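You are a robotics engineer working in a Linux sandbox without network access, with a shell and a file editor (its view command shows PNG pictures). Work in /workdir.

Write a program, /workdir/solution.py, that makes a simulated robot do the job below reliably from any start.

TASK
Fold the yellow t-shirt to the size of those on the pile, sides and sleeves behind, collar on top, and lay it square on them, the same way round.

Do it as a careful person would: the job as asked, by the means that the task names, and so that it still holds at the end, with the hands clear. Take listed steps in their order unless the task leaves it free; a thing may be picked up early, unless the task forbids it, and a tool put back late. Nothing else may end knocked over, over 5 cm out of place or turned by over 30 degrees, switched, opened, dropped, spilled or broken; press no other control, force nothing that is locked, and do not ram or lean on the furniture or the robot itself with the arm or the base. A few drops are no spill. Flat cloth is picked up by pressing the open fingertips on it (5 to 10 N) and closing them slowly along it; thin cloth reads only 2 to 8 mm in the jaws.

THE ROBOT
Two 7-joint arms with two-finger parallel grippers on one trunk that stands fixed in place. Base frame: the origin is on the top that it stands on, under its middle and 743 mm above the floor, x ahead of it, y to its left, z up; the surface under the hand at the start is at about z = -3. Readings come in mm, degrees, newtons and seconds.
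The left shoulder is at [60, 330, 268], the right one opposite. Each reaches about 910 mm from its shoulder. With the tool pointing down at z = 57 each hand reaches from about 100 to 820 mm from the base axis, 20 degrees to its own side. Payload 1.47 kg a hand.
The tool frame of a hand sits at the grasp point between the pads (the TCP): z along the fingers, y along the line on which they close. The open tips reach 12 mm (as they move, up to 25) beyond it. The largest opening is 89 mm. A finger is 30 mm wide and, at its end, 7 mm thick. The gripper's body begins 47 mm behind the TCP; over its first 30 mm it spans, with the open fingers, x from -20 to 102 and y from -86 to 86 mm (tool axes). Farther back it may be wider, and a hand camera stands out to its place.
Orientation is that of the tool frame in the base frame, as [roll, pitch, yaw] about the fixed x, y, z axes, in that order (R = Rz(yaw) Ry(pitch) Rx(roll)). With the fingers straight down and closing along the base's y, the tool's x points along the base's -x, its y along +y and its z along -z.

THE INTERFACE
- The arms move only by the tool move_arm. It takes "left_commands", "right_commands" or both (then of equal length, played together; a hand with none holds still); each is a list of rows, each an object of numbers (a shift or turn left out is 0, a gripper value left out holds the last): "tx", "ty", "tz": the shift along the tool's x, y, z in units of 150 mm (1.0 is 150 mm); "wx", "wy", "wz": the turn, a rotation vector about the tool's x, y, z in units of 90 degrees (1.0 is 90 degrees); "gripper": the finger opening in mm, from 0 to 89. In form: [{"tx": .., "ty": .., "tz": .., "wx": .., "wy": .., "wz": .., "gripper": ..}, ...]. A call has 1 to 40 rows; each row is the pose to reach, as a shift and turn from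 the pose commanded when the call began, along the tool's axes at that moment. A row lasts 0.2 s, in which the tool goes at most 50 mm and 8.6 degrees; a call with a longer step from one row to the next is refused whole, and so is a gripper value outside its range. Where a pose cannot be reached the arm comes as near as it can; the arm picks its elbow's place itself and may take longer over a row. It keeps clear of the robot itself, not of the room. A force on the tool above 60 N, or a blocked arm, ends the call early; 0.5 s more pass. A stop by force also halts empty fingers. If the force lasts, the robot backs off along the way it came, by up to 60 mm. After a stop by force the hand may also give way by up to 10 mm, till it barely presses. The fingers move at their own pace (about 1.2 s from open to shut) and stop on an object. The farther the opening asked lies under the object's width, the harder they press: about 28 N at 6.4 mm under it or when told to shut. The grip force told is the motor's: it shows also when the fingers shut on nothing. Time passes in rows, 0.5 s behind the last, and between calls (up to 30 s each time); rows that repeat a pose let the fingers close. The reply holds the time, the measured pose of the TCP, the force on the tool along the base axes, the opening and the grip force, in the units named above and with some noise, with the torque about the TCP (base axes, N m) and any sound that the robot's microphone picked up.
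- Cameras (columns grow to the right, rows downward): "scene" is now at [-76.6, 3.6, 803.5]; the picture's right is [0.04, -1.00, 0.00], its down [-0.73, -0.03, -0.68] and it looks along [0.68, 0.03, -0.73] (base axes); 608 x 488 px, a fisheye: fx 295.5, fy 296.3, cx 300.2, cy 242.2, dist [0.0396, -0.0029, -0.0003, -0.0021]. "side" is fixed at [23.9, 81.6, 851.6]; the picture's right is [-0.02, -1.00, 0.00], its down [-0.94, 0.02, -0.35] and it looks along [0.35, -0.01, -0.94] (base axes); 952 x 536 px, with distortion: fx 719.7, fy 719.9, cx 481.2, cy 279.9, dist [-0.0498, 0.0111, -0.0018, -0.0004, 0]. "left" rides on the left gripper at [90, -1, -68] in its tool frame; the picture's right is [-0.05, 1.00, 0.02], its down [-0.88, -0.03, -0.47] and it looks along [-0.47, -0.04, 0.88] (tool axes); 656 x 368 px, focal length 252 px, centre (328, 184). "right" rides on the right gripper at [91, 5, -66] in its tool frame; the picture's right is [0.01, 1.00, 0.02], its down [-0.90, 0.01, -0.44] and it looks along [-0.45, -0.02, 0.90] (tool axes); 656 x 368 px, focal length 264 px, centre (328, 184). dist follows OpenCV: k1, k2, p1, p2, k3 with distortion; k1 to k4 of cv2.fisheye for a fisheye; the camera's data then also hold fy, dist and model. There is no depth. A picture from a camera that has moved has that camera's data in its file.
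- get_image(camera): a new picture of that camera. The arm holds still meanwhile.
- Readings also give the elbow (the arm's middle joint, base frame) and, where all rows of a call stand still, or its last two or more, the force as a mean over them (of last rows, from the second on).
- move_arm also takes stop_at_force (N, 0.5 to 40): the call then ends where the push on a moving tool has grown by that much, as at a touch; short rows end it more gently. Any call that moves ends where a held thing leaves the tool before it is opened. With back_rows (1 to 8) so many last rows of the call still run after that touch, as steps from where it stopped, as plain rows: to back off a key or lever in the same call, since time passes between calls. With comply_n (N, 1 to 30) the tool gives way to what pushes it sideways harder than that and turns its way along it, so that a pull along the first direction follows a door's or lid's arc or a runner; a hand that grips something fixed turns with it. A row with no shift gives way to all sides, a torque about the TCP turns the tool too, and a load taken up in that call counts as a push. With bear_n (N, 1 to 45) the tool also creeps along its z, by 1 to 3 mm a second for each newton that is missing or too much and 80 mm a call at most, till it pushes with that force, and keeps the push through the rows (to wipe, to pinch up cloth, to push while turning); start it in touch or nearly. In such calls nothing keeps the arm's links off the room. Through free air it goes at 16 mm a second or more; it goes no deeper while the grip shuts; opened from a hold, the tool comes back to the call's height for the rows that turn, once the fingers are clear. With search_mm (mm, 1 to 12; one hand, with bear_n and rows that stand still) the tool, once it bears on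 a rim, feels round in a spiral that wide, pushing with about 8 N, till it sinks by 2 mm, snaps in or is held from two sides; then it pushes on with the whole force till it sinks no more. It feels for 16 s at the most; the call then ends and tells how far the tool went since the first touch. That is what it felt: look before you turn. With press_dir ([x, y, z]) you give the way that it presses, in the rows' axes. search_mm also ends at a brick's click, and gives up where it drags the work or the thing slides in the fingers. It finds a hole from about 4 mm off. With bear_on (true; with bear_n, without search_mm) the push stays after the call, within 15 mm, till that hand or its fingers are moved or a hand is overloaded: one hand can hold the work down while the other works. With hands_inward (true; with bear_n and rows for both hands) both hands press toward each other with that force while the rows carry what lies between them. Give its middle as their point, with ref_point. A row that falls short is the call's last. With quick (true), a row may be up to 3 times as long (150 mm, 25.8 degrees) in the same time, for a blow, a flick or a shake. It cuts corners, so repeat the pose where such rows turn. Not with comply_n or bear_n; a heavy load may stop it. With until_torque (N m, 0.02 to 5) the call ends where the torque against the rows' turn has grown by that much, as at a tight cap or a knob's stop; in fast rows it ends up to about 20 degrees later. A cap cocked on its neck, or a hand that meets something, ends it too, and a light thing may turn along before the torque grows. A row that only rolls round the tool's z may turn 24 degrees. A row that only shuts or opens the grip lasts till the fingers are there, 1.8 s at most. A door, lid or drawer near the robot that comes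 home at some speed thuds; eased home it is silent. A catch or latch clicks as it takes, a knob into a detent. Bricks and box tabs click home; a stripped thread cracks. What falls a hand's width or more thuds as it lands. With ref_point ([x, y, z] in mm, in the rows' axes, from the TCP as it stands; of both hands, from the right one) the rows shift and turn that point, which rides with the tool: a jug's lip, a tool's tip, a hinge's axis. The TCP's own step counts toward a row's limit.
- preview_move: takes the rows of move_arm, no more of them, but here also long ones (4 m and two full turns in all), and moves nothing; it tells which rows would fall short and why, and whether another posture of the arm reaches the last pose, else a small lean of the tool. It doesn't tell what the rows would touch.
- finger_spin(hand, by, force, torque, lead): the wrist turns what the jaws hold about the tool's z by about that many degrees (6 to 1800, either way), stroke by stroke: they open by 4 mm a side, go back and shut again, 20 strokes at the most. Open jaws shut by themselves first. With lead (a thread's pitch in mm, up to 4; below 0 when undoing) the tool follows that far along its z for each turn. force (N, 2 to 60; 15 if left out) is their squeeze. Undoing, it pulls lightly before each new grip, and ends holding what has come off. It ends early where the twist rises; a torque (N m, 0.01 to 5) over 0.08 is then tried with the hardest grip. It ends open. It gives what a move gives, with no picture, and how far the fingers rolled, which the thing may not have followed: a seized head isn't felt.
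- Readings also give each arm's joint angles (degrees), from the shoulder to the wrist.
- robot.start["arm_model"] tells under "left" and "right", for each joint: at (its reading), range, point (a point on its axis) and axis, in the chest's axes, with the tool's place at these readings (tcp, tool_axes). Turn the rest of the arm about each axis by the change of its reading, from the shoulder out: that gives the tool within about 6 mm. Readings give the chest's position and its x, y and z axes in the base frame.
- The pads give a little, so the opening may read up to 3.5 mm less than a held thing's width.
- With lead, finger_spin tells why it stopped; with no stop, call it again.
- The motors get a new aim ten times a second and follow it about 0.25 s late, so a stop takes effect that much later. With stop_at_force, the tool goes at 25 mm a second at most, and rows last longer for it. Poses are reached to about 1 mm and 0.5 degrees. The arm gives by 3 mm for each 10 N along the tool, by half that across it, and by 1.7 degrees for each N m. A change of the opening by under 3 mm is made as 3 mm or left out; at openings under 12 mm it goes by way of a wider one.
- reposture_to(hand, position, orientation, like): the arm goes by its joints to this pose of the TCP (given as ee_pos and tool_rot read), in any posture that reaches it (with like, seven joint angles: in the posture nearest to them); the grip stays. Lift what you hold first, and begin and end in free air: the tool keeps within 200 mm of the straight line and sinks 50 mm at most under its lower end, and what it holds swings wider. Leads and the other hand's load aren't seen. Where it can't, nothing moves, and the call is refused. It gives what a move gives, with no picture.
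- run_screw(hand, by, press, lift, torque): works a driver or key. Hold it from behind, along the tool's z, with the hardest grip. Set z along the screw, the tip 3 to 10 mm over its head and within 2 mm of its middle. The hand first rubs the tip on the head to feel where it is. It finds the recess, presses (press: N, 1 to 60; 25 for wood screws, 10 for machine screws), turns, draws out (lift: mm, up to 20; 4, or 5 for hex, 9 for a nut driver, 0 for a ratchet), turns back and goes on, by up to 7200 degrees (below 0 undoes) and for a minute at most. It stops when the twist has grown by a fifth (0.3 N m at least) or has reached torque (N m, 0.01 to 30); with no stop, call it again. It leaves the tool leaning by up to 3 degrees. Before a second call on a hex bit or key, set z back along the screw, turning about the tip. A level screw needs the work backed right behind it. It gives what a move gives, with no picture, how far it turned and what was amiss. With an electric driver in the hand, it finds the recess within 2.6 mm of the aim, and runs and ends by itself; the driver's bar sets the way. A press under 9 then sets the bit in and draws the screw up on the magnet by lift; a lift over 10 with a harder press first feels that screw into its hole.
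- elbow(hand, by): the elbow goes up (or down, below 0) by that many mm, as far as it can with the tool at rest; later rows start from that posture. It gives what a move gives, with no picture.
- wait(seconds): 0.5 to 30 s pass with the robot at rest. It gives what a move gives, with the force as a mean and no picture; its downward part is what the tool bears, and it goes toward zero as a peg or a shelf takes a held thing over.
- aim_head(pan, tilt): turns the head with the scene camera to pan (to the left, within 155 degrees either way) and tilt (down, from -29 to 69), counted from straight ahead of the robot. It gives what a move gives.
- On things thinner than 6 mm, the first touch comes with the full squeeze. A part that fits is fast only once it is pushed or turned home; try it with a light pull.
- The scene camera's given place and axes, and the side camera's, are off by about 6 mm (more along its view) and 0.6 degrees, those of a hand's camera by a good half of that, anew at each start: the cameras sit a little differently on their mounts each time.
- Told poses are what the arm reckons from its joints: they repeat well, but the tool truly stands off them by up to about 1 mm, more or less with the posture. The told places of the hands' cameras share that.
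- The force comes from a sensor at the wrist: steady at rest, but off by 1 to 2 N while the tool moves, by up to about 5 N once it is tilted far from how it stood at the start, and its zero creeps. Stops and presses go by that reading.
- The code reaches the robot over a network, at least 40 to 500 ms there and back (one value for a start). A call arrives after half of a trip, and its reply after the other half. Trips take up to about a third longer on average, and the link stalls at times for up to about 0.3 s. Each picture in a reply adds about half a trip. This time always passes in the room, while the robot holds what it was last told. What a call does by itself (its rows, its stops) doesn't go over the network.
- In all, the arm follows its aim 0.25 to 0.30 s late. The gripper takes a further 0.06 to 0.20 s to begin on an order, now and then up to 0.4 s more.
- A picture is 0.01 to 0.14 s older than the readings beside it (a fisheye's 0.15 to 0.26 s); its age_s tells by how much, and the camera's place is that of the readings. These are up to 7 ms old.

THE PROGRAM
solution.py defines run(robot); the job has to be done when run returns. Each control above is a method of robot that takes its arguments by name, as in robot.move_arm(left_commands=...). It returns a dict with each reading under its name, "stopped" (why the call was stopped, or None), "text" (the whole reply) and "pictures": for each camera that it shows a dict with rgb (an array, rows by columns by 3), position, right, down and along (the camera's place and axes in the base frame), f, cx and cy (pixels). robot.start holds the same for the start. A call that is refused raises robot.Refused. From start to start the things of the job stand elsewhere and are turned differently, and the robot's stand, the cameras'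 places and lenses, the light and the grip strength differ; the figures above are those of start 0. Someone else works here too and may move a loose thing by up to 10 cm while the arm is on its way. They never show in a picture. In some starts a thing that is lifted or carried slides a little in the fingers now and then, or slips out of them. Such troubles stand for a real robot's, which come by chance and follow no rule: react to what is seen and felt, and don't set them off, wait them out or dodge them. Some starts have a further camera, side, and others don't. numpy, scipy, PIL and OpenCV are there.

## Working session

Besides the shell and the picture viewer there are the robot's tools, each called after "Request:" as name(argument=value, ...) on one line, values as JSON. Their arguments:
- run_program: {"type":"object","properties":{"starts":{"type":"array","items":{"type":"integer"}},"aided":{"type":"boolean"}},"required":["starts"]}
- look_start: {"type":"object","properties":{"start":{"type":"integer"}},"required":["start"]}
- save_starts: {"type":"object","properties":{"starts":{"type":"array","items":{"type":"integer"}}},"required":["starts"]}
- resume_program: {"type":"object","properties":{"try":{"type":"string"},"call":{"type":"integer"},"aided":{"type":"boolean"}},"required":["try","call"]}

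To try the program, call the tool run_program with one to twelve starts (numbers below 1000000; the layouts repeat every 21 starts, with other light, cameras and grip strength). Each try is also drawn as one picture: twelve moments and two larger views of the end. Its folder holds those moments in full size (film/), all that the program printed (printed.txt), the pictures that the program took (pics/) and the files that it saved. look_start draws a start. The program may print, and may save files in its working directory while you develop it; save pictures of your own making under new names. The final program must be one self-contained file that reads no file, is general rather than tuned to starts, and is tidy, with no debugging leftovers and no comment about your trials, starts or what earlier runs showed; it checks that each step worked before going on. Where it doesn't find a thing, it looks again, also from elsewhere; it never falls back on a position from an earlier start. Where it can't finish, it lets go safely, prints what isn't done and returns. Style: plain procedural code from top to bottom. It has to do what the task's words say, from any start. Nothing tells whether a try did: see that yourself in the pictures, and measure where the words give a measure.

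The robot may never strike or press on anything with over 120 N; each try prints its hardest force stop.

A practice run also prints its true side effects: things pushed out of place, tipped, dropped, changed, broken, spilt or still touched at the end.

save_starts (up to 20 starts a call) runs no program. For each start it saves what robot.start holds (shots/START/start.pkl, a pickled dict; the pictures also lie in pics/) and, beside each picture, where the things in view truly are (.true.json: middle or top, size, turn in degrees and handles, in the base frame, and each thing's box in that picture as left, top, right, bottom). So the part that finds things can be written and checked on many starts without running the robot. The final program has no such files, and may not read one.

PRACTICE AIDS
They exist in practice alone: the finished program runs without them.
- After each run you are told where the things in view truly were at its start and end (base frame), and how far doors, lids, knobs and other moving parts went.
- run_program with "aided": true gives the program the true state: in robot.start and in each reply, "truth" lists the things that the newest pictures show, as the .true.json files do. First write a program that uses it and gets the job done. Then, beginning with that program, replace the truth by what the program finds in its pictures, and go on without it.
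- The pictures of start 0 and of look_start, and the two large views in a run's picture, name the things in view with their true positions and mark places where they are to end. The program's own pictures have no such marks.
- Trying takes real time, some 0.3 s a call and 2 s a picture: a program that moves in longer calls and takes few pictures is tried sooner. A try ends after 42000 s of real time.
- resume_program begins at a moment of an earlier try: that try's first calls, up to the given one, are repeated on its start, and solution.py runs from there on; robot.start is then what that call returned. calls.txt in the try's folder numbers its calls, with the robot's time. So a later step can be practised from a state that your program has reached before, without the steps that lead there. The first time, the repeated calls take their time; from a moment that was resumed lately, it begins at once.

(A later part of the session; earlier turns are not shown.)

```bash
cd /workdir/dev; cat p2_vision.py
```

```text
# ------------------------------------------------------------------ vision

def pixels(view, points):
    """Columns and rows at which points of the base frame show in a picture."""
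    x, y, z = (np.dot(points - view['position'], view[axis]) for axis in ('right', 'down', 'along'))
    if view.get('model') == 'fisheye':
        radius = np.hypot(x, y) + 1e-9
        angle = np.arctan2(radius, z)
        scale = angle * np.polyval([*view['dist'][::-1], 1], angle ** 2) / radius
    else:
        scale = 1 / np.maximum(z, 1)
    return view['f'] * x * scale + view['cx'], view.get('fy', view['f']) * y * scale + view['cy']


def finger_mask(view, hand):
    mask = np.zeros(view['rgb'].shape[:2], np.uint8)
    gap = reading[hand + '_grip_width'] / 2
    end = 27 - 13 * (gap / 44.5) ** 2
    corners = [(x * width, y, z) for x in (-1, 1) for width, y, z in (
        (16, gap - 5, end), (16, gap + 12, end), (20, gap - 12, -47), (20, gap + 50, -47))]
    for side in (-1, 1):
        points = reading[hand + '_ee_pos'] + where(hand)[1].apply(np.multiply(corners, [1, side, 1]))
        cv2.fillConvexPoly(mask, cv2.convexHull(np.column_stack(pixels(view, points)).astype(np.int32)), 1)
    return mask > 0


def look(robot, camera):
    """A picture with maps of how yellow, red and warm it is; NaN behind the fingers."""
    reading.update(robot.get_image(camera=camera))
    view = dict(reading['pictures'][camera])
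    light = np.log(cv2.GaussianBlur(view['rgb'].astype(np.float32), (0, 0), 0.8) + 8)
    if camera in HANDS:
        view['position'] = view['position'] + where(camera)[1].apply(camera_shift.get(camera, np.zeros(3)))
        light[finger_mask(view, camera)] = np.nan
    red_green, green_blue = light[..., 0] - light[..., 1], light[..., 1] - light[..., 2]
    view['yellow'] = green_blue - 0.6 * np.abs(red_green)
    view['red'] = red_green - 0.5 * np.maximum(green_blue, 0)
    view['warm'] = red_green + green_blue
    return view


def sample(view, colour, points, z):
    """The colour map at a 2D array of places at height z; NaN where they are not in view."""
    columns, rows = pixels(view, np.dstack([points[..., :2], np.full(points.shape[:2], z)]))
    return cv2.remap(view[colour], columns.astype(np.float32), rows.astype(np.float32),
                     cv2.INTER_LINEAR, borderValue=np.nan)


def threshold(values):
    """Parts cloth from background, by the cloth's own colour in this picture."""
    strong = values[values > 0.3]
    return np.clip(0.42 * np.percentile(strong, 70), 0.18, 0.4) if strong.size else 0.3


def cloth_map(views, colour, z):
    """Votes on the table's map: 1 where the views show the colour, -1 where they don't."""
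    votes = []
    for view in views:
        values = sample(view, colour, MAP, z)
        votes.append(np.clip(3 * (values / threshold(values) - 1.15), -1, 1))
    return (np.nansum(votes, axis=0) / np.maximum(np.isfinite(votes).sum(axis=0), 1)).astype(np.float32)


def search(votes, shape, headings):
    """Where an outline covers the most cloth and has the least round it: (area in mm2, pose)."""
    best = (-np.inf, None)
    half = int(np.linalg.norm(shape, axis=1).max() / CELL) + 6
    padded = np.pad(votes, half)
    for heading in headings:
        stamp = np.zeros((2 * half + 1,) * 2, np.float32)
        cv2.fillPoly(stamp, [np.round(turned(shape, heading)[:, 1::-1] / CELL + half).astype(np.int32)], 1)
        rim = cv2.dilate(stamp, np.ones((9, 9))) - stamp
        scores = (cv2.matchTemplate(padded, stamp, cv2.TM_CCORR)
                  - cv2.matchTemplate(np.maximum(padded, 0), rim, cv2.TM_CCORR)) * CELL ** 2
        cell = np.unravel_index(scores.argmax(), scores.shape)
        if scores[cell] > best[0]:
            best = (scores[cell], np.array([*MAP[cell], heading], float))
    return best


def edge_offsets(view, colour, points, normals, z, span):
    """How far the cloth's edge lies outside each point: +-span if farther, NaN if hidden."""
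    steps = np.arange(-span, span) + 0.5
    values = sample(view, colour, points[:, None] + normals[:, None] * steps[:, None], z)
    gain = np.cumsum(np.where(values > threshold(values), 1, -1), axis=1)
    offsets = np.pad(gain, ((0, 0), (1, 0))).argmax(axis=1) - float(span)
    return np.where(np.isnan(values).any(axis=1), np.nan, offsets)


def fit(views, colour, edge, pose, z, freedom):
    """Fit border points to the cloth's edge: shift them (freedom 2), turn (3) and stretch (5).

    Gives the pose, the stretch along u and v, and what is left of the offsets at the points.
    """
    points, normals = edge
    state = np.array([*pose, 1.0, 1.0])
    damping = np.array([0.5, 0.5, 2, 2e4, 2e4])[:freedom]
    for span in (28, 20, 16, 16, 16, 16):
        arms, ways = turned(points * state[3:], state[2]), turned(normals, state[2])
        offsets = np.array([edge_offsets(view, colour, arms + [*state[:2], 0], ways, z, span) for view in views])
        slopes = np.column_stack([ways[:, :2], np.radians(np.cross(arms, ways)[:, 2]), points * normals])[:, :freedom]
        known = np.nan_to_num(offsets, nan=span)
        weights = (np.abs(known) < span) / (1 + (known * 4 / span) ** 2)
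        state[:freedom] += np.linalg.solve(slopes.T * weights.sum(axis=0) @ slopes + np.diag(damping),
                                           slopes.T @ (weights * known).sum(axis=0))
    clearest = np.nan_to_num(np.abs(offsets), nan=np.inf).argmin(axis=0)
    return state[:3], state[3:], offsets[clearest, np.arange(len(points))]


def agreement(offsets, within=12):
    """The share of an outline that lies on the cloth's edge; half of it may be hidden."""
    return np.sum(np.abs(offsets) < within) / max(np.isfinite(offsets).sum(), len(offsets) / 2)


def look_down(robot, hand, pose, z):
    """A picture from straight above a folded shirt."""
    view = look(robot, hand)
    back = where(hand)[1].inv()
    mount = back.apply(view['position'] - where(hand)[0])
    pitch = np.arccos(back.apply(view['along'])[2]) - np.radians(5)
    out = placed([0, 0], pose) - SHOULDER[hand]
    radius = max(np.linalg.norm(out), 220)
    side = direction(heading_of(out) + SIGN[hand] * np.interp(radius, (250, 550), (135, 45)))
    rotation = tool(side * np.cos(pitch) + UP * np.sin(pitch))
    eye = SHOULDER[hand] + unit(out) * radius + UP * (z + 360)
    go(robot, {hand: [(eye - rotation.apply(mount), rotation, 89)]})
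    return look(robot, hand)
```

```bash
cd /workdir/dev; cat p3_steps.py
```

```text
# ---------------------------------------------------------------- the pile

PILE_SIZE = np.array([220.0, 175.0])     # a first guess, which the fit stretches


def fit_pile(view, pose, z):
    """The top shirt of the pile, whichever way round it lies: pose, size, offsets."""
    shape = packet_outline(*PILE_SIZE)
    _, pose = search(cloth_map([view], 'red', z), shape, pose[2] + np.arange(-90, 90, 5))
    fits = [fit([view], 'red', border(shape), pose + [0, 0, turn], z, 5) for turn in (0, 180)]
    pose, stretch, offsets = min(fits, key=lambda found: np.abs(np.nan_to_num(found[2], nan=4)).mean())
    return pose, stretch * PILE_SIZE, offsets


def measure_pile(robot, views, top=None):
    area, pose = search(cloth_map(views, 'red', 30), packet_outline(*PILE_SIZE), range(0, 180, 6))
    if area < 0.25 * PILE_SIZE.prod():
        raise Retry('the pile is not in sight')
    hand = nearer_hand(pose)[0]
    view = look_down(robot, hand, pose, 40)
    if top is None:
        middle = placed([0, 0], fit_pile(view, pose, 30)[0])
        top = feel_height(robot, hand, middle + 55 * unit(middle - SHOULDER[hand]), 110)
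    pose, size, offsets = fit_pile(view, pose, top - 8)
    if agreement(offsets) < 0.7 or top < 10:
        raise Retry('the outline of the pile is not clear')
    return {'pose': pose, 'size': size, 'top': top}


def pile_under_hands(robot, pile):
    """The pile's pose as the hands see it past the shirt that hangs from them."""
    views = [look(robot, hand) for hand in HANDS]
    for view in views:
        hidden = cv2.morphologyEx((view['yellow'] > 0.3).astype(np.uint8), cv2.MORPH_OPEN, np.ones((5, 5)))
        view['red'][cv2.dilate(hidden, np.ones((9, 9))) > 0] = np.nan
    shape, z = packet_outline(*pile['size']), pile['top'] - 8
    _, pose = search(cloth_map(views, 'red', z), shape, pile['pose'][2] + np.arange(-40, 41, 5))
    for guess in (pile['pose'], pose):
        pose, _, offsets = fit(views, 'red', border(shape), guess, z, 3)
        if agreement(offsets) > 0.7:
            return pose
    raise Retry('the pile is not where it was seen')


def on_pile(views, pile):
    inside = placed(np.dstack(np.meshgrid(*[np.linspace(-0.4, 0.4, 9)] * 2)) * pile['size'], pile['pose'])
    return any(np.mean(sample(view, 'yellow', inside, pile['top'] + 20) > 0.25) > 0.4 for view in views)


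# ------------------------------------------------------- finding the shirt

FLAT, ONE_SIDE, STRIP, PACKET = range(4)
STAGES = ('is not folded', 'is folded on one side only', 'is not folded in half', 'is not on the pile')


def stage_outlines(pile):
    length, width = pile['size']
    folded = [(HEM, width / 2), (YOKE, width / 2 + 6)]
    return [outline(OPEN_SIDE, OPEN_SIDE), outline(folded, OPEN_SIDE), outline(folded, folded),
            packet_outline(length, width + 6)]


def find_shirt(views, pile, floor, heading):
    """How far the shirt is folded and where it lies. Once folded it keeps its heading."""
    votes = cloth_map(views, 'yellow', floor + 6)
    shapes = stage_outlines(pile)
    headings = np.arange(0, 360, 5) if heading is None else heading + np.arange(-50, 51, 5)
    found = [search(votes, shape, headings) for shape in shapes]
    stage = int(np.argmax([area for area, _ in found]))
    points, normals = border(shapes[stage])
    if stage == ONE_SIDE:
        points, normals = points[normals[:, 1] < 0.9], normals[normals[:, 1] < 0.9]
    pose, stretch, offsets = fit(views[:2], 'yellow', (points, normals), found[stage][1],
                                 floor + (3, 3, 7, 14)[stage], 5)
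    if agreement(offsets, 15) < 0.6:
        raise Retry('the shirt is not in sight, or lies in no shape that can be folded')
    return {'stage': stage, 'pose': pose, 'shape': shapes[stage], 'stretch': stretch, 'floor': floor}


def shift_near(view, shirt, point, radius, height):
    """How far the cloth's edge round a point of the outline lies from where it is expected."""
    points, normals = border(shirt['shape'])
    near = np.linalg.norm(points - point, axis=1) < radius
    seen, _, offsets = fit([view], 'yellow', (points[near] * shirt['stretch'], normals[near]),
                           shirt['pose'], shirt['floor'] + height, 2)
    if agreement(offsets, 10) < 0.6 or np.linalg.norm(seen - shirt['pose']) > 25:
        raise Retry('the edge of the shirt is not where it was seen')
    return seen - shirt['pose']


# ---------------------------------------------------------- handling cloth

GAP = 10                                 # from the cloth's edge to the outer finger
SIDE_BITE, HEM_BITE, FOLD_BITE = 30, 42, 40   # from the cloth's edge to the inner finger
SLANT = {'left': -6, 'right': 21}        # keeps hands that work side by side clear of each other
LEAST_SPACING = 122                      # between their fingertips


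def sight(robot, shirt, spots, bite, thickness=0, slanted=False):
    """Hover over each hand's spot on the edge: (point, inward, camera side) in the shirt's frame.

    Gives the waypoints at which the open fingers stand astride the edge, as seen from close by.
    """
    pose, opening = shirt['pose'], bite + GAP
    lean = np.degrees(np.arcsin(thickness / opening))
    aims = {hand: (placed(point * shirt['stretch'] + inward * (bite - opening / 2), pose, shirt['floor']),
                   tool(turned(side, pose[2]), turned(inward, pose[2]), lean, SLANT[hand] * slanted), opening)
            for hand, (point, inward, side) in spots.items()}
    if not go(robot, {hand: [drawn_back(aim, 58 + 2 * thickness, opening)] for hand, aim in aims.items()}):
        raise Retry('the edge of the shirt is out of reach')
    radius = 110 if len(spots) == 1 else 65
    for hand, (tips, rotation, _) in aims.items():
        shift = shift_near(look(robot, hand), shirt, spots[hand][0], radius, 3 + thickness)
        aims[hand] = (tips + shift, rotation, opening)
    return aims


def pinch(robot, aims, inward, thickness=0):
    """Take the edge: one finger presses on the cloth and stays put, the other sweeps the edge against it."""
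    go(robot, {hand: [drawn_back(aim, height) for height in (40, 9 + thickness / 2)]
               for hand, aim in aims.items()}, step=16)
    for _ in range(3):
        play(robot, {hand: [where(hand)] * (5 + thickness // 2) for hand in aims}, bear_n=7)
        if all(reading[hand + '_force'][2] > 4 for hand in aims):
            break
    closing = {}
    for hand, (_, _, opening) in aims.items():
        tips, rotation, _ = where(hand)
        way = unit(rotation.apply([0, 1, 0]) * LEVEL)
        closing[hand] = [(tips + way * np.sign(way @ inward) * (opening - gap) / 2, rotation, gap)
                         for gap in [*range(opening - 4, 11, -4), 0, 0, 0]]
    if not play(robot, closing, bear_n=7):
        play(robot, {hand: [(*where(hand)[:2], 0)] for hand in aims}, bear_n=7)
    if not all(map(holding, aims)):
        raise Retry('the fingers closed beside the cloth')


def arc(start, way, span, camera_side, lean, height, landing, count):
    """Waypoints that turn a pinched edge over and set it down span farther along way."""
    path = []
    for angle in np.linspace(0, np.pi, count + 1)[1:]:
        over = 1 - np.cos(angle)
        tips = start + way * span / 2 * over + UP * (5 + height * span / 2 * np.sin(angle) + landing * angle / np.pi)
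        side = camera_side - way * (camera_side @ way) * over
        path.append((tips, tool(side, -way, np.interp(angle, (0.9, 2.8), (0, lean))), None))
    return path


def carry(robot, routes, step=45):
    """Take held cloth through waypoints, and note the way that it has come."""
    arrived = go(robot, routes, step)
    for hand, route in routes.items():
        passed = np.argmin([np.linalg.norm(tips - where(hand)[0]) for tips, _, _ in route])
        trail.setdefault(hand, []).extend(route[:passed + 1])
    if not all(map(holding, routes)):
        raise Retry('the cloth slipped out of the fingers')
    if not arrived:
        raise Retry('the arms could not carry the cloth on')


def release(robot, hands, way, opening, sweep):
    """Open while moving on by sweep, so that the pinched edge falls flat and leaves the fingers."""
    moves = [(on, 4) for on in range(0, sweep + 1, 6)]
    moves += [(sweep + on, up) for on, up in ((2, 9), (5, 16), (12, 26), (20, 44), (20, 74))]
    play(robot, {hand: [(where(hand)[0] + way * on + UP * up, where(hand)[1], opening) for on, up in moves]
                 for hand in hands})


def let_go(robot):
    """Lay held cloth back the way it came, open the fingers and raise them."""
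    if trail and any(map(holding, trail)):
        count = min(map(len, trail.values()))
        go(robot, {hand: [drawn_back(waypoint, 0 if holding(hand) else 15) for waypoint in route[count - 1::-1]]
                   for hand, route in trail.items()})
    for rise in (4, 4, 70):
        go(robot, {hand: [drawn_back(where(hand), rise * (where(hand)[0][2] < 100), 45)] for hand in HANDS}, step=20)


# --------------------------------------------------------------- the steps

TAPER = 11                               # the creases close in toward the hem, which is to lie hidden
FOLD_BULGE = 7                           # what the bend of the fold adds to the collar's half
HANG = 222                               # the hands' height over the pile while the packet hangs free
FOLD_BEYOND = 34                         # how far the fold comes to lie beyond upright fingers
FOLD_THROW = 27                          # and how much farther, were they to point straight ahead


def side_spots(pose, sign):
    """Where the hands take one side: at the corner of the hem, and at the cuff."""
    corner, _, cuff_start, cuff_end, _ = np.array(OPEN_SIDE, float) * [1, sign]
    cuff = unit(cuff_end - cuff_start)
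    hem_hand, cuff_hand = nearer_hand(-direction(pose[2]))
    return {hem_hand: (corner + [20, 0], np.array([0, -sign]), np.array([1, 0])),
            cuff_hand: (cuff_end - 29 * cuff, sign * np.array([cuff[1], -cuff[0]]), -cuff)}


def true_cameras(robot, shirt):
    """Find each hand camera's error from two looks at one spot, half a turn apart."""
    spots = side_spots(shirt['pose'], 1)
    about_face = {hand: (point, inward, -side) for hand, (point, inward, side) in spots.items()}
    first = sight(robot, shirt, about_face, SIDE_BITE)
    go(robot, {hand: [(where(hand)[0], tool(direction(0)), None)] for hand in HANDS})
    second = sight(robot, shirt, spots, SIDE_BITE)
    shifts = {hand: second[hand][1].inv().apply(first[hand][0] - second[hand][0]) / 2 for hand in HANDS}
    if max(map(np.linalg.norm, shifts.values())) > 15:
        raise Retry('the shirt moved while it was measured')
    camera_shift.update(shifts)


def choose_place(views, shirt, pile):
    """A pose on the table at which the near side is in reach and the shirt touches nothing."""
    def covered(corners, margin):
        mask = cv2.fillPoly(np.zeros(MAP.shape[:2], np.uint8),
                            [np.round((corners[:, :2] - MAP[0, 0]) / CELL)[:, ::-1].astype(np.int32)], 1)
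        return cv2.distanceTransform(1 - mask, cv2.DIST_L2, 5) * CELL <= margin

    shirt_corners = placed(shirt['shape'] * shirt['stretch'], shirt['pose'])
    pile_corners = placed(packet_outline(*pile['size']), pile['pose'])
    table_end = max(shirt_corners[:, 0].max(), pile_corners[:, 0].max())
    bare = ~covered(shirt_corners, 12) & (MAP[..., 0] > 130) & (MAP[..., 0] < table_end - 20)
    taken = covered(pile_corners, 10)
    for view in views[:2]:
        warmth = sample(view, 'warm', MAP, shirt['floor'])
        warm = bare & (warmth > max(np.nanmedian(warmth[bare]) + 0.5, 0.3))
        taken |= cv2.morphologyEx(warm.astype(np.uint8), cv2.MORPH_OPEN, np.ones((2, 2))) > 0
    room = cv2.distanceTransform(1 - taken.astype(np.uint8), cv2.DIST_L2, 5) * CELL

    needs_room = np.vstack([border(shirt['shape'])[0][::3], [(HEM - 22, 0), (COLLAR + 35, 0)]])
    strip = stage_outlines(pile)[STRIP]

    def cost(pose):
        clear = []
        for share in (0.5, 0.75, 1):
            cells = (placed(needs_room, shirt['pose'] + (pose - shirt['pose']) * share)[:, :2] - MAP[0, 0]) / CELL
            clear.append(room[tuple(np.clip(np.round(cells), 0, np.subtract(room.shape, 1)).astype(int).T)].min())
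        wants = [12 - clear[0], 16 - clear[1], 25 - clear[2], 2 * (placed(strip, pose)[:, 0].max() - table_end - 5)]
        for sign in (1, -1):
            for hand, (point, _, _) in side_spots(pose, sign).items():
                radius = reach_of(hand, placed(point, pose))
                wants += [245 - radius, 3 * (225 - radius), 2 * (radius - 700)]
        change = pose - shirt['pose']
        return np.sum(np.maximum(wants, 0) ** 2) + np.sum((change / [40, 20, 2]) ** 2)

    return min((np.array([x, y, shirt['pose'][2] + turn]) for x in range(400, 451, 10)
                for y in range(-100, 101, 10) for turn in range(-24, 25, 3)), key=cost)


def fold_side(robot, shirt, pile, sign, place=None):
    """Fold a side and its sleeve onto the back, first drawing the shirt to place."""
    spots = side_spots(shirt['pose'], sign)
    pinch(robot, sight(robot, shirt, spots, SIDE_BITE), turned([0, -sign], shirt['pose'][2]))
    pose = shirt['pose'] if place is None else place
    half_width = pile['size'][1] / 2 - 1
    crease = np.array([(HEM, half_width - TAPER), (YOKE, half_width + TAPER)]) * [1, sign]
    along = unit(crease[1] - crease[0])
    across = sign * np.array([along[1], -along[0]])
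    way = turned(across, pose[2])
    routes = {}
    for hand, (point, inward, side) in spots.items():
        tips, rotation, _ = where(hand)
        start = placed(turned(tips[:2] - shirt['pose'][:2], -shirt['pose'][2]), pose, shirt['floor'])
        side = turned(side, pose[2])
        span = 2 * (crease[0] - point - inward * SIDE_BITE) @ across
        routes[hand] = arc(start, way, span, side, lean=25, height=0.85, landing=10, count=16)
        if place is not None:
            lifted, drawn = (tips + UP * 8, rotation, None), (start + UP * 10, tool(side), None)
            routes[hand] = [lifted, *line(lifted, drawn, 11), drawn, *routes[hand]]
    carry(robot, routes)
    release(robot, HANDS, way, opening=36, sweep=18)


def fold_in_half(robot, shirt, pile, views):
    """Fold the hem up to the collar, leaving the collar's half as long as the pile."""
    way, left = direction(shirt['pose'][2]), direction(shirt['pose'][2] + 90)
    hand, idle = nearer_hand(way)
    collar = placed(COLLAR * ALONG * shirt['stretch'], shirt['pose'])
    collar += shift_near(views[HANDS.index(hand)], shirt, COLLAR * ALONG, 110, 5)
    make_room(robot, idle)
    aims = sight(robot, shirt, {hand: (HEM * ALONG, ALONG, ACROSS)}, HEM_BITE, thickness=4)
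    pinch(robot, aims, way, thickness=4)
    inner_finger = aims[hand][0] + way * aims[hand][2] / 2
    span = 2 * ((collar - inner_finger) @ way - pile['size'][0] - FOLD_BULGE)
    start = where(hand)[0] * LEVEL + UP * shirt['floor']
    carry(robot, {hand: arc(start, way, span, left, lean=18, height=0.92, landing=26, count=24)})
    release(robot, [hand], way, opening=40, sweep=30)


def measure_packet(robot, shirt):
    make_room(robot, 'right')
    view = look_down(robot, 'left', shirt['pose'], shirt['floor'])
    pose, stretch, offsets = fit([view], 'yellow', border(shirt['shape']), shirt['pose'], shirt['floor'] + 12, 5)
    go(robot, {'left': [lookout('left')]})
    if agreement(offsets, 15) < 0.6:
        raise Retry('the folded shirt is not where it was seen')
    return dict(shirt, pose=pose, stretch=stretch)


def pinch_fold(robot, shirt):
    """Take the packet by both corners of its fold, the hands side by side."""
    way, left = direction(shirt['pose'][2]), direction(shirt['pose'][2] + 90)
    corner = shirt['shape'][0]
    fold = placed(corner * ALONG, shirt['pose'])
    for hand, approach in (('left', 140 * left - 130 * way + 170 * UP), ('right', 30 * way - 70 * left + 110 * UP)):
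        if not go(robot, {hand: [(fold + approach, tool(left, slant=SLANT[hand]), None)]}):
            raise Retry('the fold is out of reach')
    spots = {hand: ((corner - 21 * ACROSS) * [1, SIGN[hand]], ALONG, ACROSS) for hand in HANDS}
    aims = sight(robot, shirt, spots, FOLD_BITE, thickness=6, slanted=True)
    too_close = max(LEAST_SPACING - (aims['left'][0] - aims['right'][0]) @ left, 0)
    aims = {hand: (aim[0] + SIGN[hand] * left * too_close / 2, *aim[1:]) for hand, aim in aims.items()}
    pinch(robot, aims, way, thickness=6)


def side_by_side(stations, spacing):
    """Routes that keep the fold level and taut through stations: (its middle, heading, backward lean).

    The hands lean alike as far as the arms allow, since a twisted fold swings the halves apart.
    """
    routes = {hand: [] for hand in HANDS}
    for middle, heading, lean in stations:
        way, left = direction(heading), direction(heading + 90)
        for hand in reversed(nearer_hand(middle)):
            leans = np.arange(-60, 61)
            for lean in leans[np.argsort(np.abs(leans - lean))]:
                waypoint = (middle + SIGN[hand] * left * spacing / 2, tool(left, -way, lean, SLANT[hand]), None)
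                if in_reach(hand, waypoint) and elbow_is_safe(hand, waypoint, margin=15):
                    break
            else:
                raise Retry('the two hands cannot both reach where the shirt should go')
            routes[hand].append(waypoint)
    return routes


def between_hands():
    return (where('left')[0] + where('right')[0]) / 2


def bring_over_pile(robot, pile, heading, spacing):
    """Lift the packet till it hangs, and take it over the pile, following that if it is moved."""
    start = between_hands()
    lift = 20 * direction(heading) + [35, 0, HANG]
    stations = [(start + lift * [on, on, up], heading, lean)
                for on, up, lean in ((0, 0.03, -8), (0, 0.15, -20), (0.1, 0.45, -20), (0.6, 0.8, -10), (1, 1, 0))]
    carry(robot, side_by_side(stations, spacing), step=18)
    for _ in range(3):
        start, heading, lean = stations[-1]
        shift = placed([10, 0], pile['pose'], pile['top'] + HANG) - start
        turn = (pile['pose'][2] - heading) % 360 - 180
        stations = [(start + shift * share, heading + turn * share, lean + (20 - lean) * share)
                    for share in np.linspace(0, 1, 13)[1:]]
        carry(robot, side_by_side(stations, spacing), step=27)
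        pose = pile_under_hands(robot, pile)
        if np.all(np.abs(pose - pile['pose']) < [10, 10, 5]):
            return
        pile['pose'] = pose
    raise Retry('the pile does not stay in its place')


def lay_on_pile(robot, shirt, pile):
    """Set the hanging packet's collar down on the pile's collar, and draw the fold on to the other end."""
    pinch_fold(robot, shirt)
    spacing = np.linalg.norm(where('left')[0] - where('right')[0])
    bring_over_pile(robot, pile, shirt['pose'][2], spacing)

    frame = pile['pose'] + [0, 0, 180]
    way = direction(frame[2])

    def drape(*stops):
        return side_by_side([(placed([on, -4], frame, pile['top'] + up), frame[2], lean)
                             for on, up, lean in stops], spacing)

    first = 5 - pile['size'][0] / 2
    last = -shirt['shape'][0, 0] * shirt['stretch'][0] - FOLD_BEYOND
    last -= FOLD_THROW * drape((last, 20, 15))['left'][0][1].apply([0, 0, 1]) @ way
    carry(robot, drape((first + 10, HANG - 4, 40), (first, 184, 42), (first + 45, 163, 38),
                       (10, 115, 28), (last - 25, 58, 20), (last, 20, 15)), step=15)
    go(robot, {hand: [drawn_back((where(hand)[0] + way * on, where(hand)[1]), back, 36)
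                      for on, back in ((0, 0), (0, 0), (3, 2), (8, 10), (18, 34))] for hand in HANDS}, step=22)
    if any(map(holding, HANDS)):
        raise Retry('the fingers did not let go of the shirt')


def faults_on_pile(robot, pile):
    """What is amiss with the shirt as it lies on the pile."""
    view = look_down(robot, nearer_hand(pile['pose'])[0], pile['pose'], pile['top'])
    edge = border(packet_outline(*pile['size']))
    pose, stretch, offsets = fit([view], 'yellow', edge, pile['pose'], pile['top'] + 12, 5)
    oversize = np.abs(stretch - 1) * pile['size']
    shift = np.abs(turned(pose - pile['pose'], -pile['pose'][2])[:2])
    faults = {'is not the size of the others': oversize.max() > 25,
              'does not lie square on them': (shift + oversize / 2).max() > 25 or abs(pose - pile['pose'])[2] > 10,
              'has uneven edges': agreement(offsets, 15) < 0.85}
    return [fault for fault, found in faults.items() if found]


def run(robot):
    camera_shift.clear()
    reading.update(robot.start)
    reading.update(robot.aim_head(pan=0, tilt=62))
    waiting = [hand for hand in HANDS if not set_posture(robot, hand)]
    if not all(set_posture(robot, hand) for hand in waiting):
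        print('Not done: the shirt is not folded, as the arms cannot take up their working posture.')
        return
    floor, pile, heading, failures, undone = None, None, None, 0, STAGES[FLAT]
    for _ in range(14):
        try:
            trail.clear()
            stand_back(robot, failures % len(LOOKOUTS))
            views = [look(robot, camera) for camera in (*HANDS, 'scene')]
            if pile is None:
                pile = measure_pile(robot, views)
            if undone == STAGES[PACKET] and on_pile(views, pile):
                undone = ' and '.join(faults_on_pile(robot, pile))
                break
            if floor is None:
                spot = placed([-170, 100], find_shirt(views, pile, 0, heading)['pose'])
                floor = feel_height(robot, nearer_hand(pile['pose'])[0], spot, 50) - 3
            shirt = find_shirt(views, pile, floor, heading)
            heading, undone = shirt['pose'][2], STAGES[shirt['stage']]
            if shirt['stage'] == FLAT:
                if not camera_shift:
                    true_cameras(robot, shirt)
                fold_side(robot, shirt, pile, 1, choose_place(views, shirt, pile))
            elif shirt['stage'] == ONE_SIDE:
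                fold_side(robot, shirt, pile, -1)
            elif shirt['stage'] == STRIP:
                fold_in_half(robot, shirt, pile, views)
            else:
                pile = measure_pile(robot, views, pile['top'])
                lay_on_pile(robot, measure_packet(robot, shirt), pile)
            failures = 0
        except (Retry, robot.Refused) as reason:
            print(f'A step failed: {reason}.')
            let_go(robot)
            failures += 1
            if failures > 3:
                break
    stand_back(robot)
    if undone:
        print(f'Not done: the shirt {undone}.')
```

```bash
cd /workdir/dev; mkdir -p v3; cp p1_base.py p2_vision.py p3_steps.py v3/; cat show.py; echo ------; cat cam.py; echo -----; cat wrap.py; ls /workdir/runs | tail -15; ls /workdir/runs/$(ls /workdir/runs | tail -1) /workdir/runs/$(ls /workdir/runs | tail -1)/pics | head -120
```

```text
"""show.py run-prefix : per start, strip / packet / end seen from above"""
from off import *; import sys,json
def pics(d):
    P=pickle.load(open(d+'/pics.pkl','rb')); out=[]
    fs=[f for f in sorted(glob.glob(d+'/pics/*.png')) if not os.path.basename(f).startswith('000')]
    i=len(fs)-1
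    for q in P[::-1]:
        j=i
        while j>=0 and not(fs[j].endswith(q['camera']+'.png') and np.linalg.norm(json.load(open(fs[j][:-4]+'.json'))['position']-q['position'])<1): j-=1
        if j>=0: out.append(dict(q,file=fs[j])); i=j-1
    return out[::-1]
def rect(f,pose,z,hu,hv,k=1.):
    p=load(f); I,J=np.meshgrid(np.arange(-hu,hu,1/k),np.arange(hv,-hv,-1/k))
    u,v=project(p,placed(np.dstack([I,J]),pose,z)); return cv2.remap(np.ascontiguousarray(p['rgb'][...,::-1]),u.astype('f4'),v.astype('f4'),cv2.INTER_CUBIC)
def lvl(im): return np.clip(im*(225/max(60,np.percentile(im.max(2),93))),0,255).astype('u1')
def pile_pose(s):
    t=T[s%21]['folded red t-shirt']; return [*t['centre'][:2],t['yaw']+90],t['foot_top_z'][1]
def height(f1,f2,pose,z0,hu=135,hv=135):
    A,B=load(f1),load(f2); I,J=np.meshgrid(np.arange(-hu,hu,1.),np.arange(hv,-hv,-1.)); G=placed(np.dstack([I,J]),pose,0); C=[]; zs=np.arange(0,70,2.); Y=[]
    def R(p,z):
        u,v=project(p,G+[0,0,z0+z]); return np.log(cv2.remap(p['rgb'].astype('f4'),u.astype('f4'),v.astype('f4'),cv2.INTER_LINEAR)+8)
    g=lambda a,s:cv2.GaussianBlur(a,(0,0),s)
    for z in zs:
        a,b=R(A,z),R(B,z); Y.append(a[...,1]-a[...,2]-.6*abs(a[...,0]-a[...,1])); a,b=[g(i[...,1]+i[...,0],1.2)-g(i[...,1]+i[...,0],4) for i in(a,b)]
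        a,b=[i/np.sqrt(g(i*i,4)+1e-5) for i in(a,b)]; C.append(g(a*b,7))
    H=cv2.medianBlur(np.argmax(C,0).astype('u1'),15)*2
    m=(g(Y[8],1)>.25).astype('u1'); c=max(cv2.findContours(m,cv2.RETR_EXTERNAL,1)[0],key=cv2.contourArea); m=cv2.morphologyEx(cv2.fillPoly(m*0,[c],1),cv2.MORPH_CLOSE,np.ones((9,9)))
    inner=cv2.erode(m,np.ones((25,25)))>0; x,y,w,h=cv2.boundingRect(c); r=cv2.minAreaRect(c)
    im=cv2.applyColorMap(np.clip(H*255./60,0,255).astype('u1'),cv2.COLORMAP_TURBO)*m[...,None]
    return im,'fold %d collar %d v %d..%d size %dx%d fill %.2f turn %.0f H10/50/90/99 %s sd %.1f'%(x-hu,x+w-hu,hv-y-h,hv-y,w,h,m.sum()/r[1][0]/r[1][1],(r[2]+45)%90-45,np.percentile(H[inner],[10,50,90,99]).astype(int),H[inner].std())
if __name__=='__main__':
    ims=[];lab=[]
    for d in sorted(sum([glob.glob(f'/workdir/runs/{a}*') for a in sys.argv[1:]],[])):
        s=int(d.split('start')[1]); P=pics(d); L=open(d+'/log.txt').read(); row_=[]
        m=list(re.finditer(r"find_shirt in \w+ \{'stage': 2, 'pose': (\[.*?\])",L))
        if m:
            n=int(re.findall(r'\n(\d+) ',L[m[-1].end():])[0]); q=[q for q in P if q['n']<n and q['camera']=='right'][-1]
            row_.append(rect(q['file'],eval(m[-1].group(1)),5,240,135))
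        m=re.findall(r"find_shirt in \w+ \{'stage': 3, 'pose': (\[.*?\])",L); D=[q for q in P if q['by']=='look_down']
        if m:
            p=eval(m[0]); q=min(D,key=lambda q:np.linalg.norm(q['position'][:2]-p[:2])); row_.append(rect(q['file'],p,10,135,135))
        p,z=pile_pose(s); im=rect(D[-1]['file'],p,z+12,155,135); row_.append(im)
        row_=[lvl(i) for i in row_]; cv2.rectangle(row_[-1],(155-114,135-94),(155+114,135+94),(255,255,255),1)
        S=[q for q in P if q['by']=='stereo']
        if S:
            Hm,txt=height(D[-1]['file'],S[-1]['file'],p,z); row_.append(Hm); print(s,txt)
        ims.append(cv2.resize(np.hstack(row_),None,fx=.72,fy=.72,interpolation=cv2.INTER_AREA)); lab.append('%d(%d)'%(s,s%21))
    cv2.imwrite('m1.png',montage(ims,2 if max(i.shape[1] for i in ims)>700 else 3 if ims[0].shape[1]>400 else 6,None,lab))
------
import numpy as np, cv2, json, pickle
def project(pic, P):
    P=np.asarray(P,float)
    d=P-np.asarray(pic['position'],float)
    x=d@np.asarray(pic['right']); y=d@np.asarray(pic['down']); z=d@np.asarray(pic['along'])
    f=pic['f']; fy=pic.get('fy',f); k=pic.get('dist')
    if pic.get('model')=='fisheye':
        r=np.hypot(x,y)+1e-9; t=np.arctan2(r,z)
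        s=t*(1+k[0]*t**2+k[1]*t**4+k[2]*t**6+k[3]*t**8)/r
        a,b=x*s,y*s; ok=t<1.25
    else:
        ok=z>10; z=np.maximum(z,10); a,b=x/z,y/z
        if k is not None:
            r2=a*a+b*b; ok&=r2<1.5; s=1+k[0]*r2+k[1]*r2**2+k[4]*r2**3
            a,b=a*s+2*k[2]*a*b+k[3]*(r2+2*a*a), b*s+k[2]*(r2+2*b*b)+2*k[3]*a*b
    return np.where(ok,f*a+pic['cx'],-1e4), np.where(ok,fy*b+pic['cy'],-1e4)
def top(pic,z,xr=(-100,700),yr=(-700,700),s=1.0):
    xs=np.arange(xr[1],xr[0],-1/s); ys=np.arange(yr[1],yr[0],-1/s)
    Y,X=np.meshgrid(ys,xs)
    u,v=project(pic,np.dstack([X,Y,np.full_like(X,z)]))
    return cv2.remap(np.ascontiguousarray(pic['rgb'][...,::-1]),u.astype('f4'),v.astype('f4'),cv2.INTER_CUBIC)
def grid(im,xr=(-100,700),yr=(-700,700),s=1.0,step=100):
    im=im.copy(); o=im.copy()
    for x in range(int(np.ceil(xr[0]/step))*step,xr[1]+1,step):
        r=int((xr[1]-x)*s); cv2.line(o,(0,r),(im.shape[1],r),(255,255,255),1)
    for y in range(int(np.ceil(yr[0]/step))*step,yr[1]+1,step):
        c=int((yr[1]-y)*s); cv2.line(o,(c,0),(c,im.shape[0]),(255,255,255),1)
    im=cv2.addWeighted(im,.75,o,.25,0)
    for x in range(int(np.ceil(xr[0]/step))*step,xr[1]+1,step): cv2.putText(im,str(x),(2,int((xr[1]-x)*s)-2),0,.4,(255,255,255),1)
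    for y in range(int(np.ceil(yr[0]/step))*step,yr[1]+1,step): cv2.putText(im,str(y),(int((yr[1]-y)*s)+2,12),0,.4,(255,255,255),1)
    return im
def load(png):
    p=json.load(open(png[:-4]+'.json')); p['rgb']=cv2.imread(png)[...,::-1]
    return p
def start(s): return pickle.load(open(f'/workdir/shots/{s}/start.pkl','rb'))
def truth(s):
    t={}
    for c in ['scene','left','right']:
        t.update({x['name']:x for x in json.load(open(f'/workdir/shots/{s}/pics/000_{c}.true.json'))['things']})
    return t
-----


# ======== development wrapper ========
import builtins, time, pickle, traceback, sys
_T0=time.time(); _P=[]
def log(*a):
    with open('log.txt','a') as f: builtins.print(*a,file=f)
def _fmt(x):
    if isinstance(x,dict): return {k:_fmt(v) for k,v in x.items() if k!='shape'}
    if isinstance(x,(tuple,list)): return [_fmt(v) for v in x]
    if isinstance(x,np.ndarray) and x.size>6: return 'n%d/%d a%.2f a5=%.2f [%.0f,%.0f]'%(np.isfinite(x).sum(),x.size,agreement(x),agreement(x,5),np.nanmin(np.r_[x,0]),np.nanmax(np.r_[x,0]))
    if isinstance(x,(np.ndarray,float)): return np.round(x,3 if np.abs(x).max()<2 else 1).tolist()
    return x
def _trace(name):
    f=globals()[name]
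    def g(*a,**k):
        r=f(*a,**k); log('  >',name,'in',sys._getframe(1).f_code.co_name,_fmt(r),*(['moved',_fmt(r[0]-a[3])] if name=='fit' else [])); return r
    globals()[name]=g
for _n in ('fit','measure_pile','find_shirt','choose_place','feel_height','measure_packet','pile_under_hands','on_pile','faults_on_pile'): _trace(_n)
class Spy:
    def __init__(s,robot): s.r=robot; s.start=robot.start; s.Refused=robot.Refused; s.n=0; s.last=None
    def __getattr__(s,name):
        def call(**kw):
            fr=sys._getframe(1)
            while fr.f_code.co_name in('play','go','carry','look','<listcomp>','<genexpr>','<dictcomp>'): fr=fr.f_back
            try: r=getattr(s.r,name)(**kw)
            except s.Refused as e: log('REFUSED',name,fr.f_code.co_name,e); raise
            s.n+=1
            if name=='preview_move': log(s.n,'preview',r['text'][:200]); return r
            if name=='get_image':
                c=kw['camera']; _P.append({'camera':c,'by':fr.f_code.co_name,'n':s.n,'position':np.array(r['pictures'][c]['position']),**{k:r[k] for k in r if k.startswith(c+'_')}}); pickle.dump(_P,open('pics.pkl','wb'))
                return r
            log(s.n,fr.f_code.co_name,'t=%.0f(%d)'%(r['time_s'],time.time()-_T0),' | '.join('%s %d %d %.1f F%.0f %.0f %.1f w%.1f e%d'%(h[0],*r[h+'_ee_pos'],*r[h+'_force'],r[h+'_grip_width'],r[h+'_elbow'][0]) for h in HANDS if h+'_commands' in kw or kw.get('hand')==h),'STOP '+r['stopped'][:150] if r['stopped'] else '')
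            extra=[l for l in r['text'].split('\n') if not l.startswith(('time_s','left_','right_','chest','head','left joints','right joints','stopped'))]
            if extra: log('   !!',extra)
            for t in r.get('truth',[]):
                if t['name'].startswith('yellow'):
                    m=' '.join(str(np.array(t[k]).astype(int).tolist()).replace(' ','') for k in('centre','own_corners','neck','top_z'))
                    if m!=s.last: log('    shirt',m); s.last=m
            return r
        return call
_run=run
def run(robot):
    try:
        if 'tweak' in globals(): tweak(robot)
        globals().get('experiment',_run)(Spy(robot))
    except Exception: log(traceback.format_exc()); builtins.print('CRASH',traceback.format_exc()[-300:])

_check=faults_on_pile
def faults_on_pile(robot,pile):
    r=_check(robot,pile); h=nearer_hand(pile['pose'])[0]; p,R,_=where(h)
    def stereo():
        go(robot,{h:[(p+R.apply([0,70,0]),R,None)]}); look(robot,h)
    stereo(); return r
LAY=[273,294,266,279,279,276,289,323,314,316,286,296,297,309,279,294,297,328,298,280,276],[17,-56,-44,13,-59,-64,-36,-20,-21,33,-53,-49,-25,-56,-27,-41,-78,-70,-67,-68,-1]
def layout(robot):
    c=[t for t in robot.start['truth'] if t['name'].startswith('yellow')][0]['centre']
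    return int(np.argmin(np.hypot(np.subtract(LAY[0],c[0]),np.subtract(LAY[1],c[1]))))
017_start89
017_start92
017_start93
018_start100
018_start101
018_start102
018_start103
018_start104
018_start90
018_start94
018_start95
018_start96
018_start97
018_start98
018_start99
/workdir/runs/018_start99:
calls.txt
film
film.png
log.txt
pics
pics.pkl
printed.txt
solution.py

/workdir/runs/018_start99/pics:
000_left.json
000_left.png
000_right.json
000_right.png
000_scene.json
000_scene.png
000_side.json
000_side.png
006_left.json
006_left.png
008_right.json
008_right.png
009_scene.json
009_scene.png
010_left.json
010_left.png
013_left.json
013_left.png
023_left.json
023_left.png
024_right.json
024_right.png
028_left.json
028_left.png
030_right.json
030_right.png
032_left.json
032_left.png
033_right.json
033_right.png
044_left.json
044_left.png
045_right.json
045_right.png
046_scene.json
046_scene.png
048_left.json
048_left.png
049_right.json
049_right.png
060_left.json
060_left.png
061_right.json
061_right.png
062_scene.json
062_scene.png
066_right.json
066_right.png
077_left.json
077_left.png
078_right.json
078_right.png
079_scene.json
079_scene.png
080_left.json
080_left.png
082_left.json
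082_left.png
085_left.json
085_left.png
087_left.json
087_left.png
093_left.json
093_left.png
094_right.json
094_right.png
102_left.json
102_left.png
103_right.json
103_right.png
109_left.json
109_left.png
110_right.json
110_right.png
112_scene.json
112_scene.png
113_left.json
113_left.png
115_left.json
115_left.png
117_left.json
117_left.png
```

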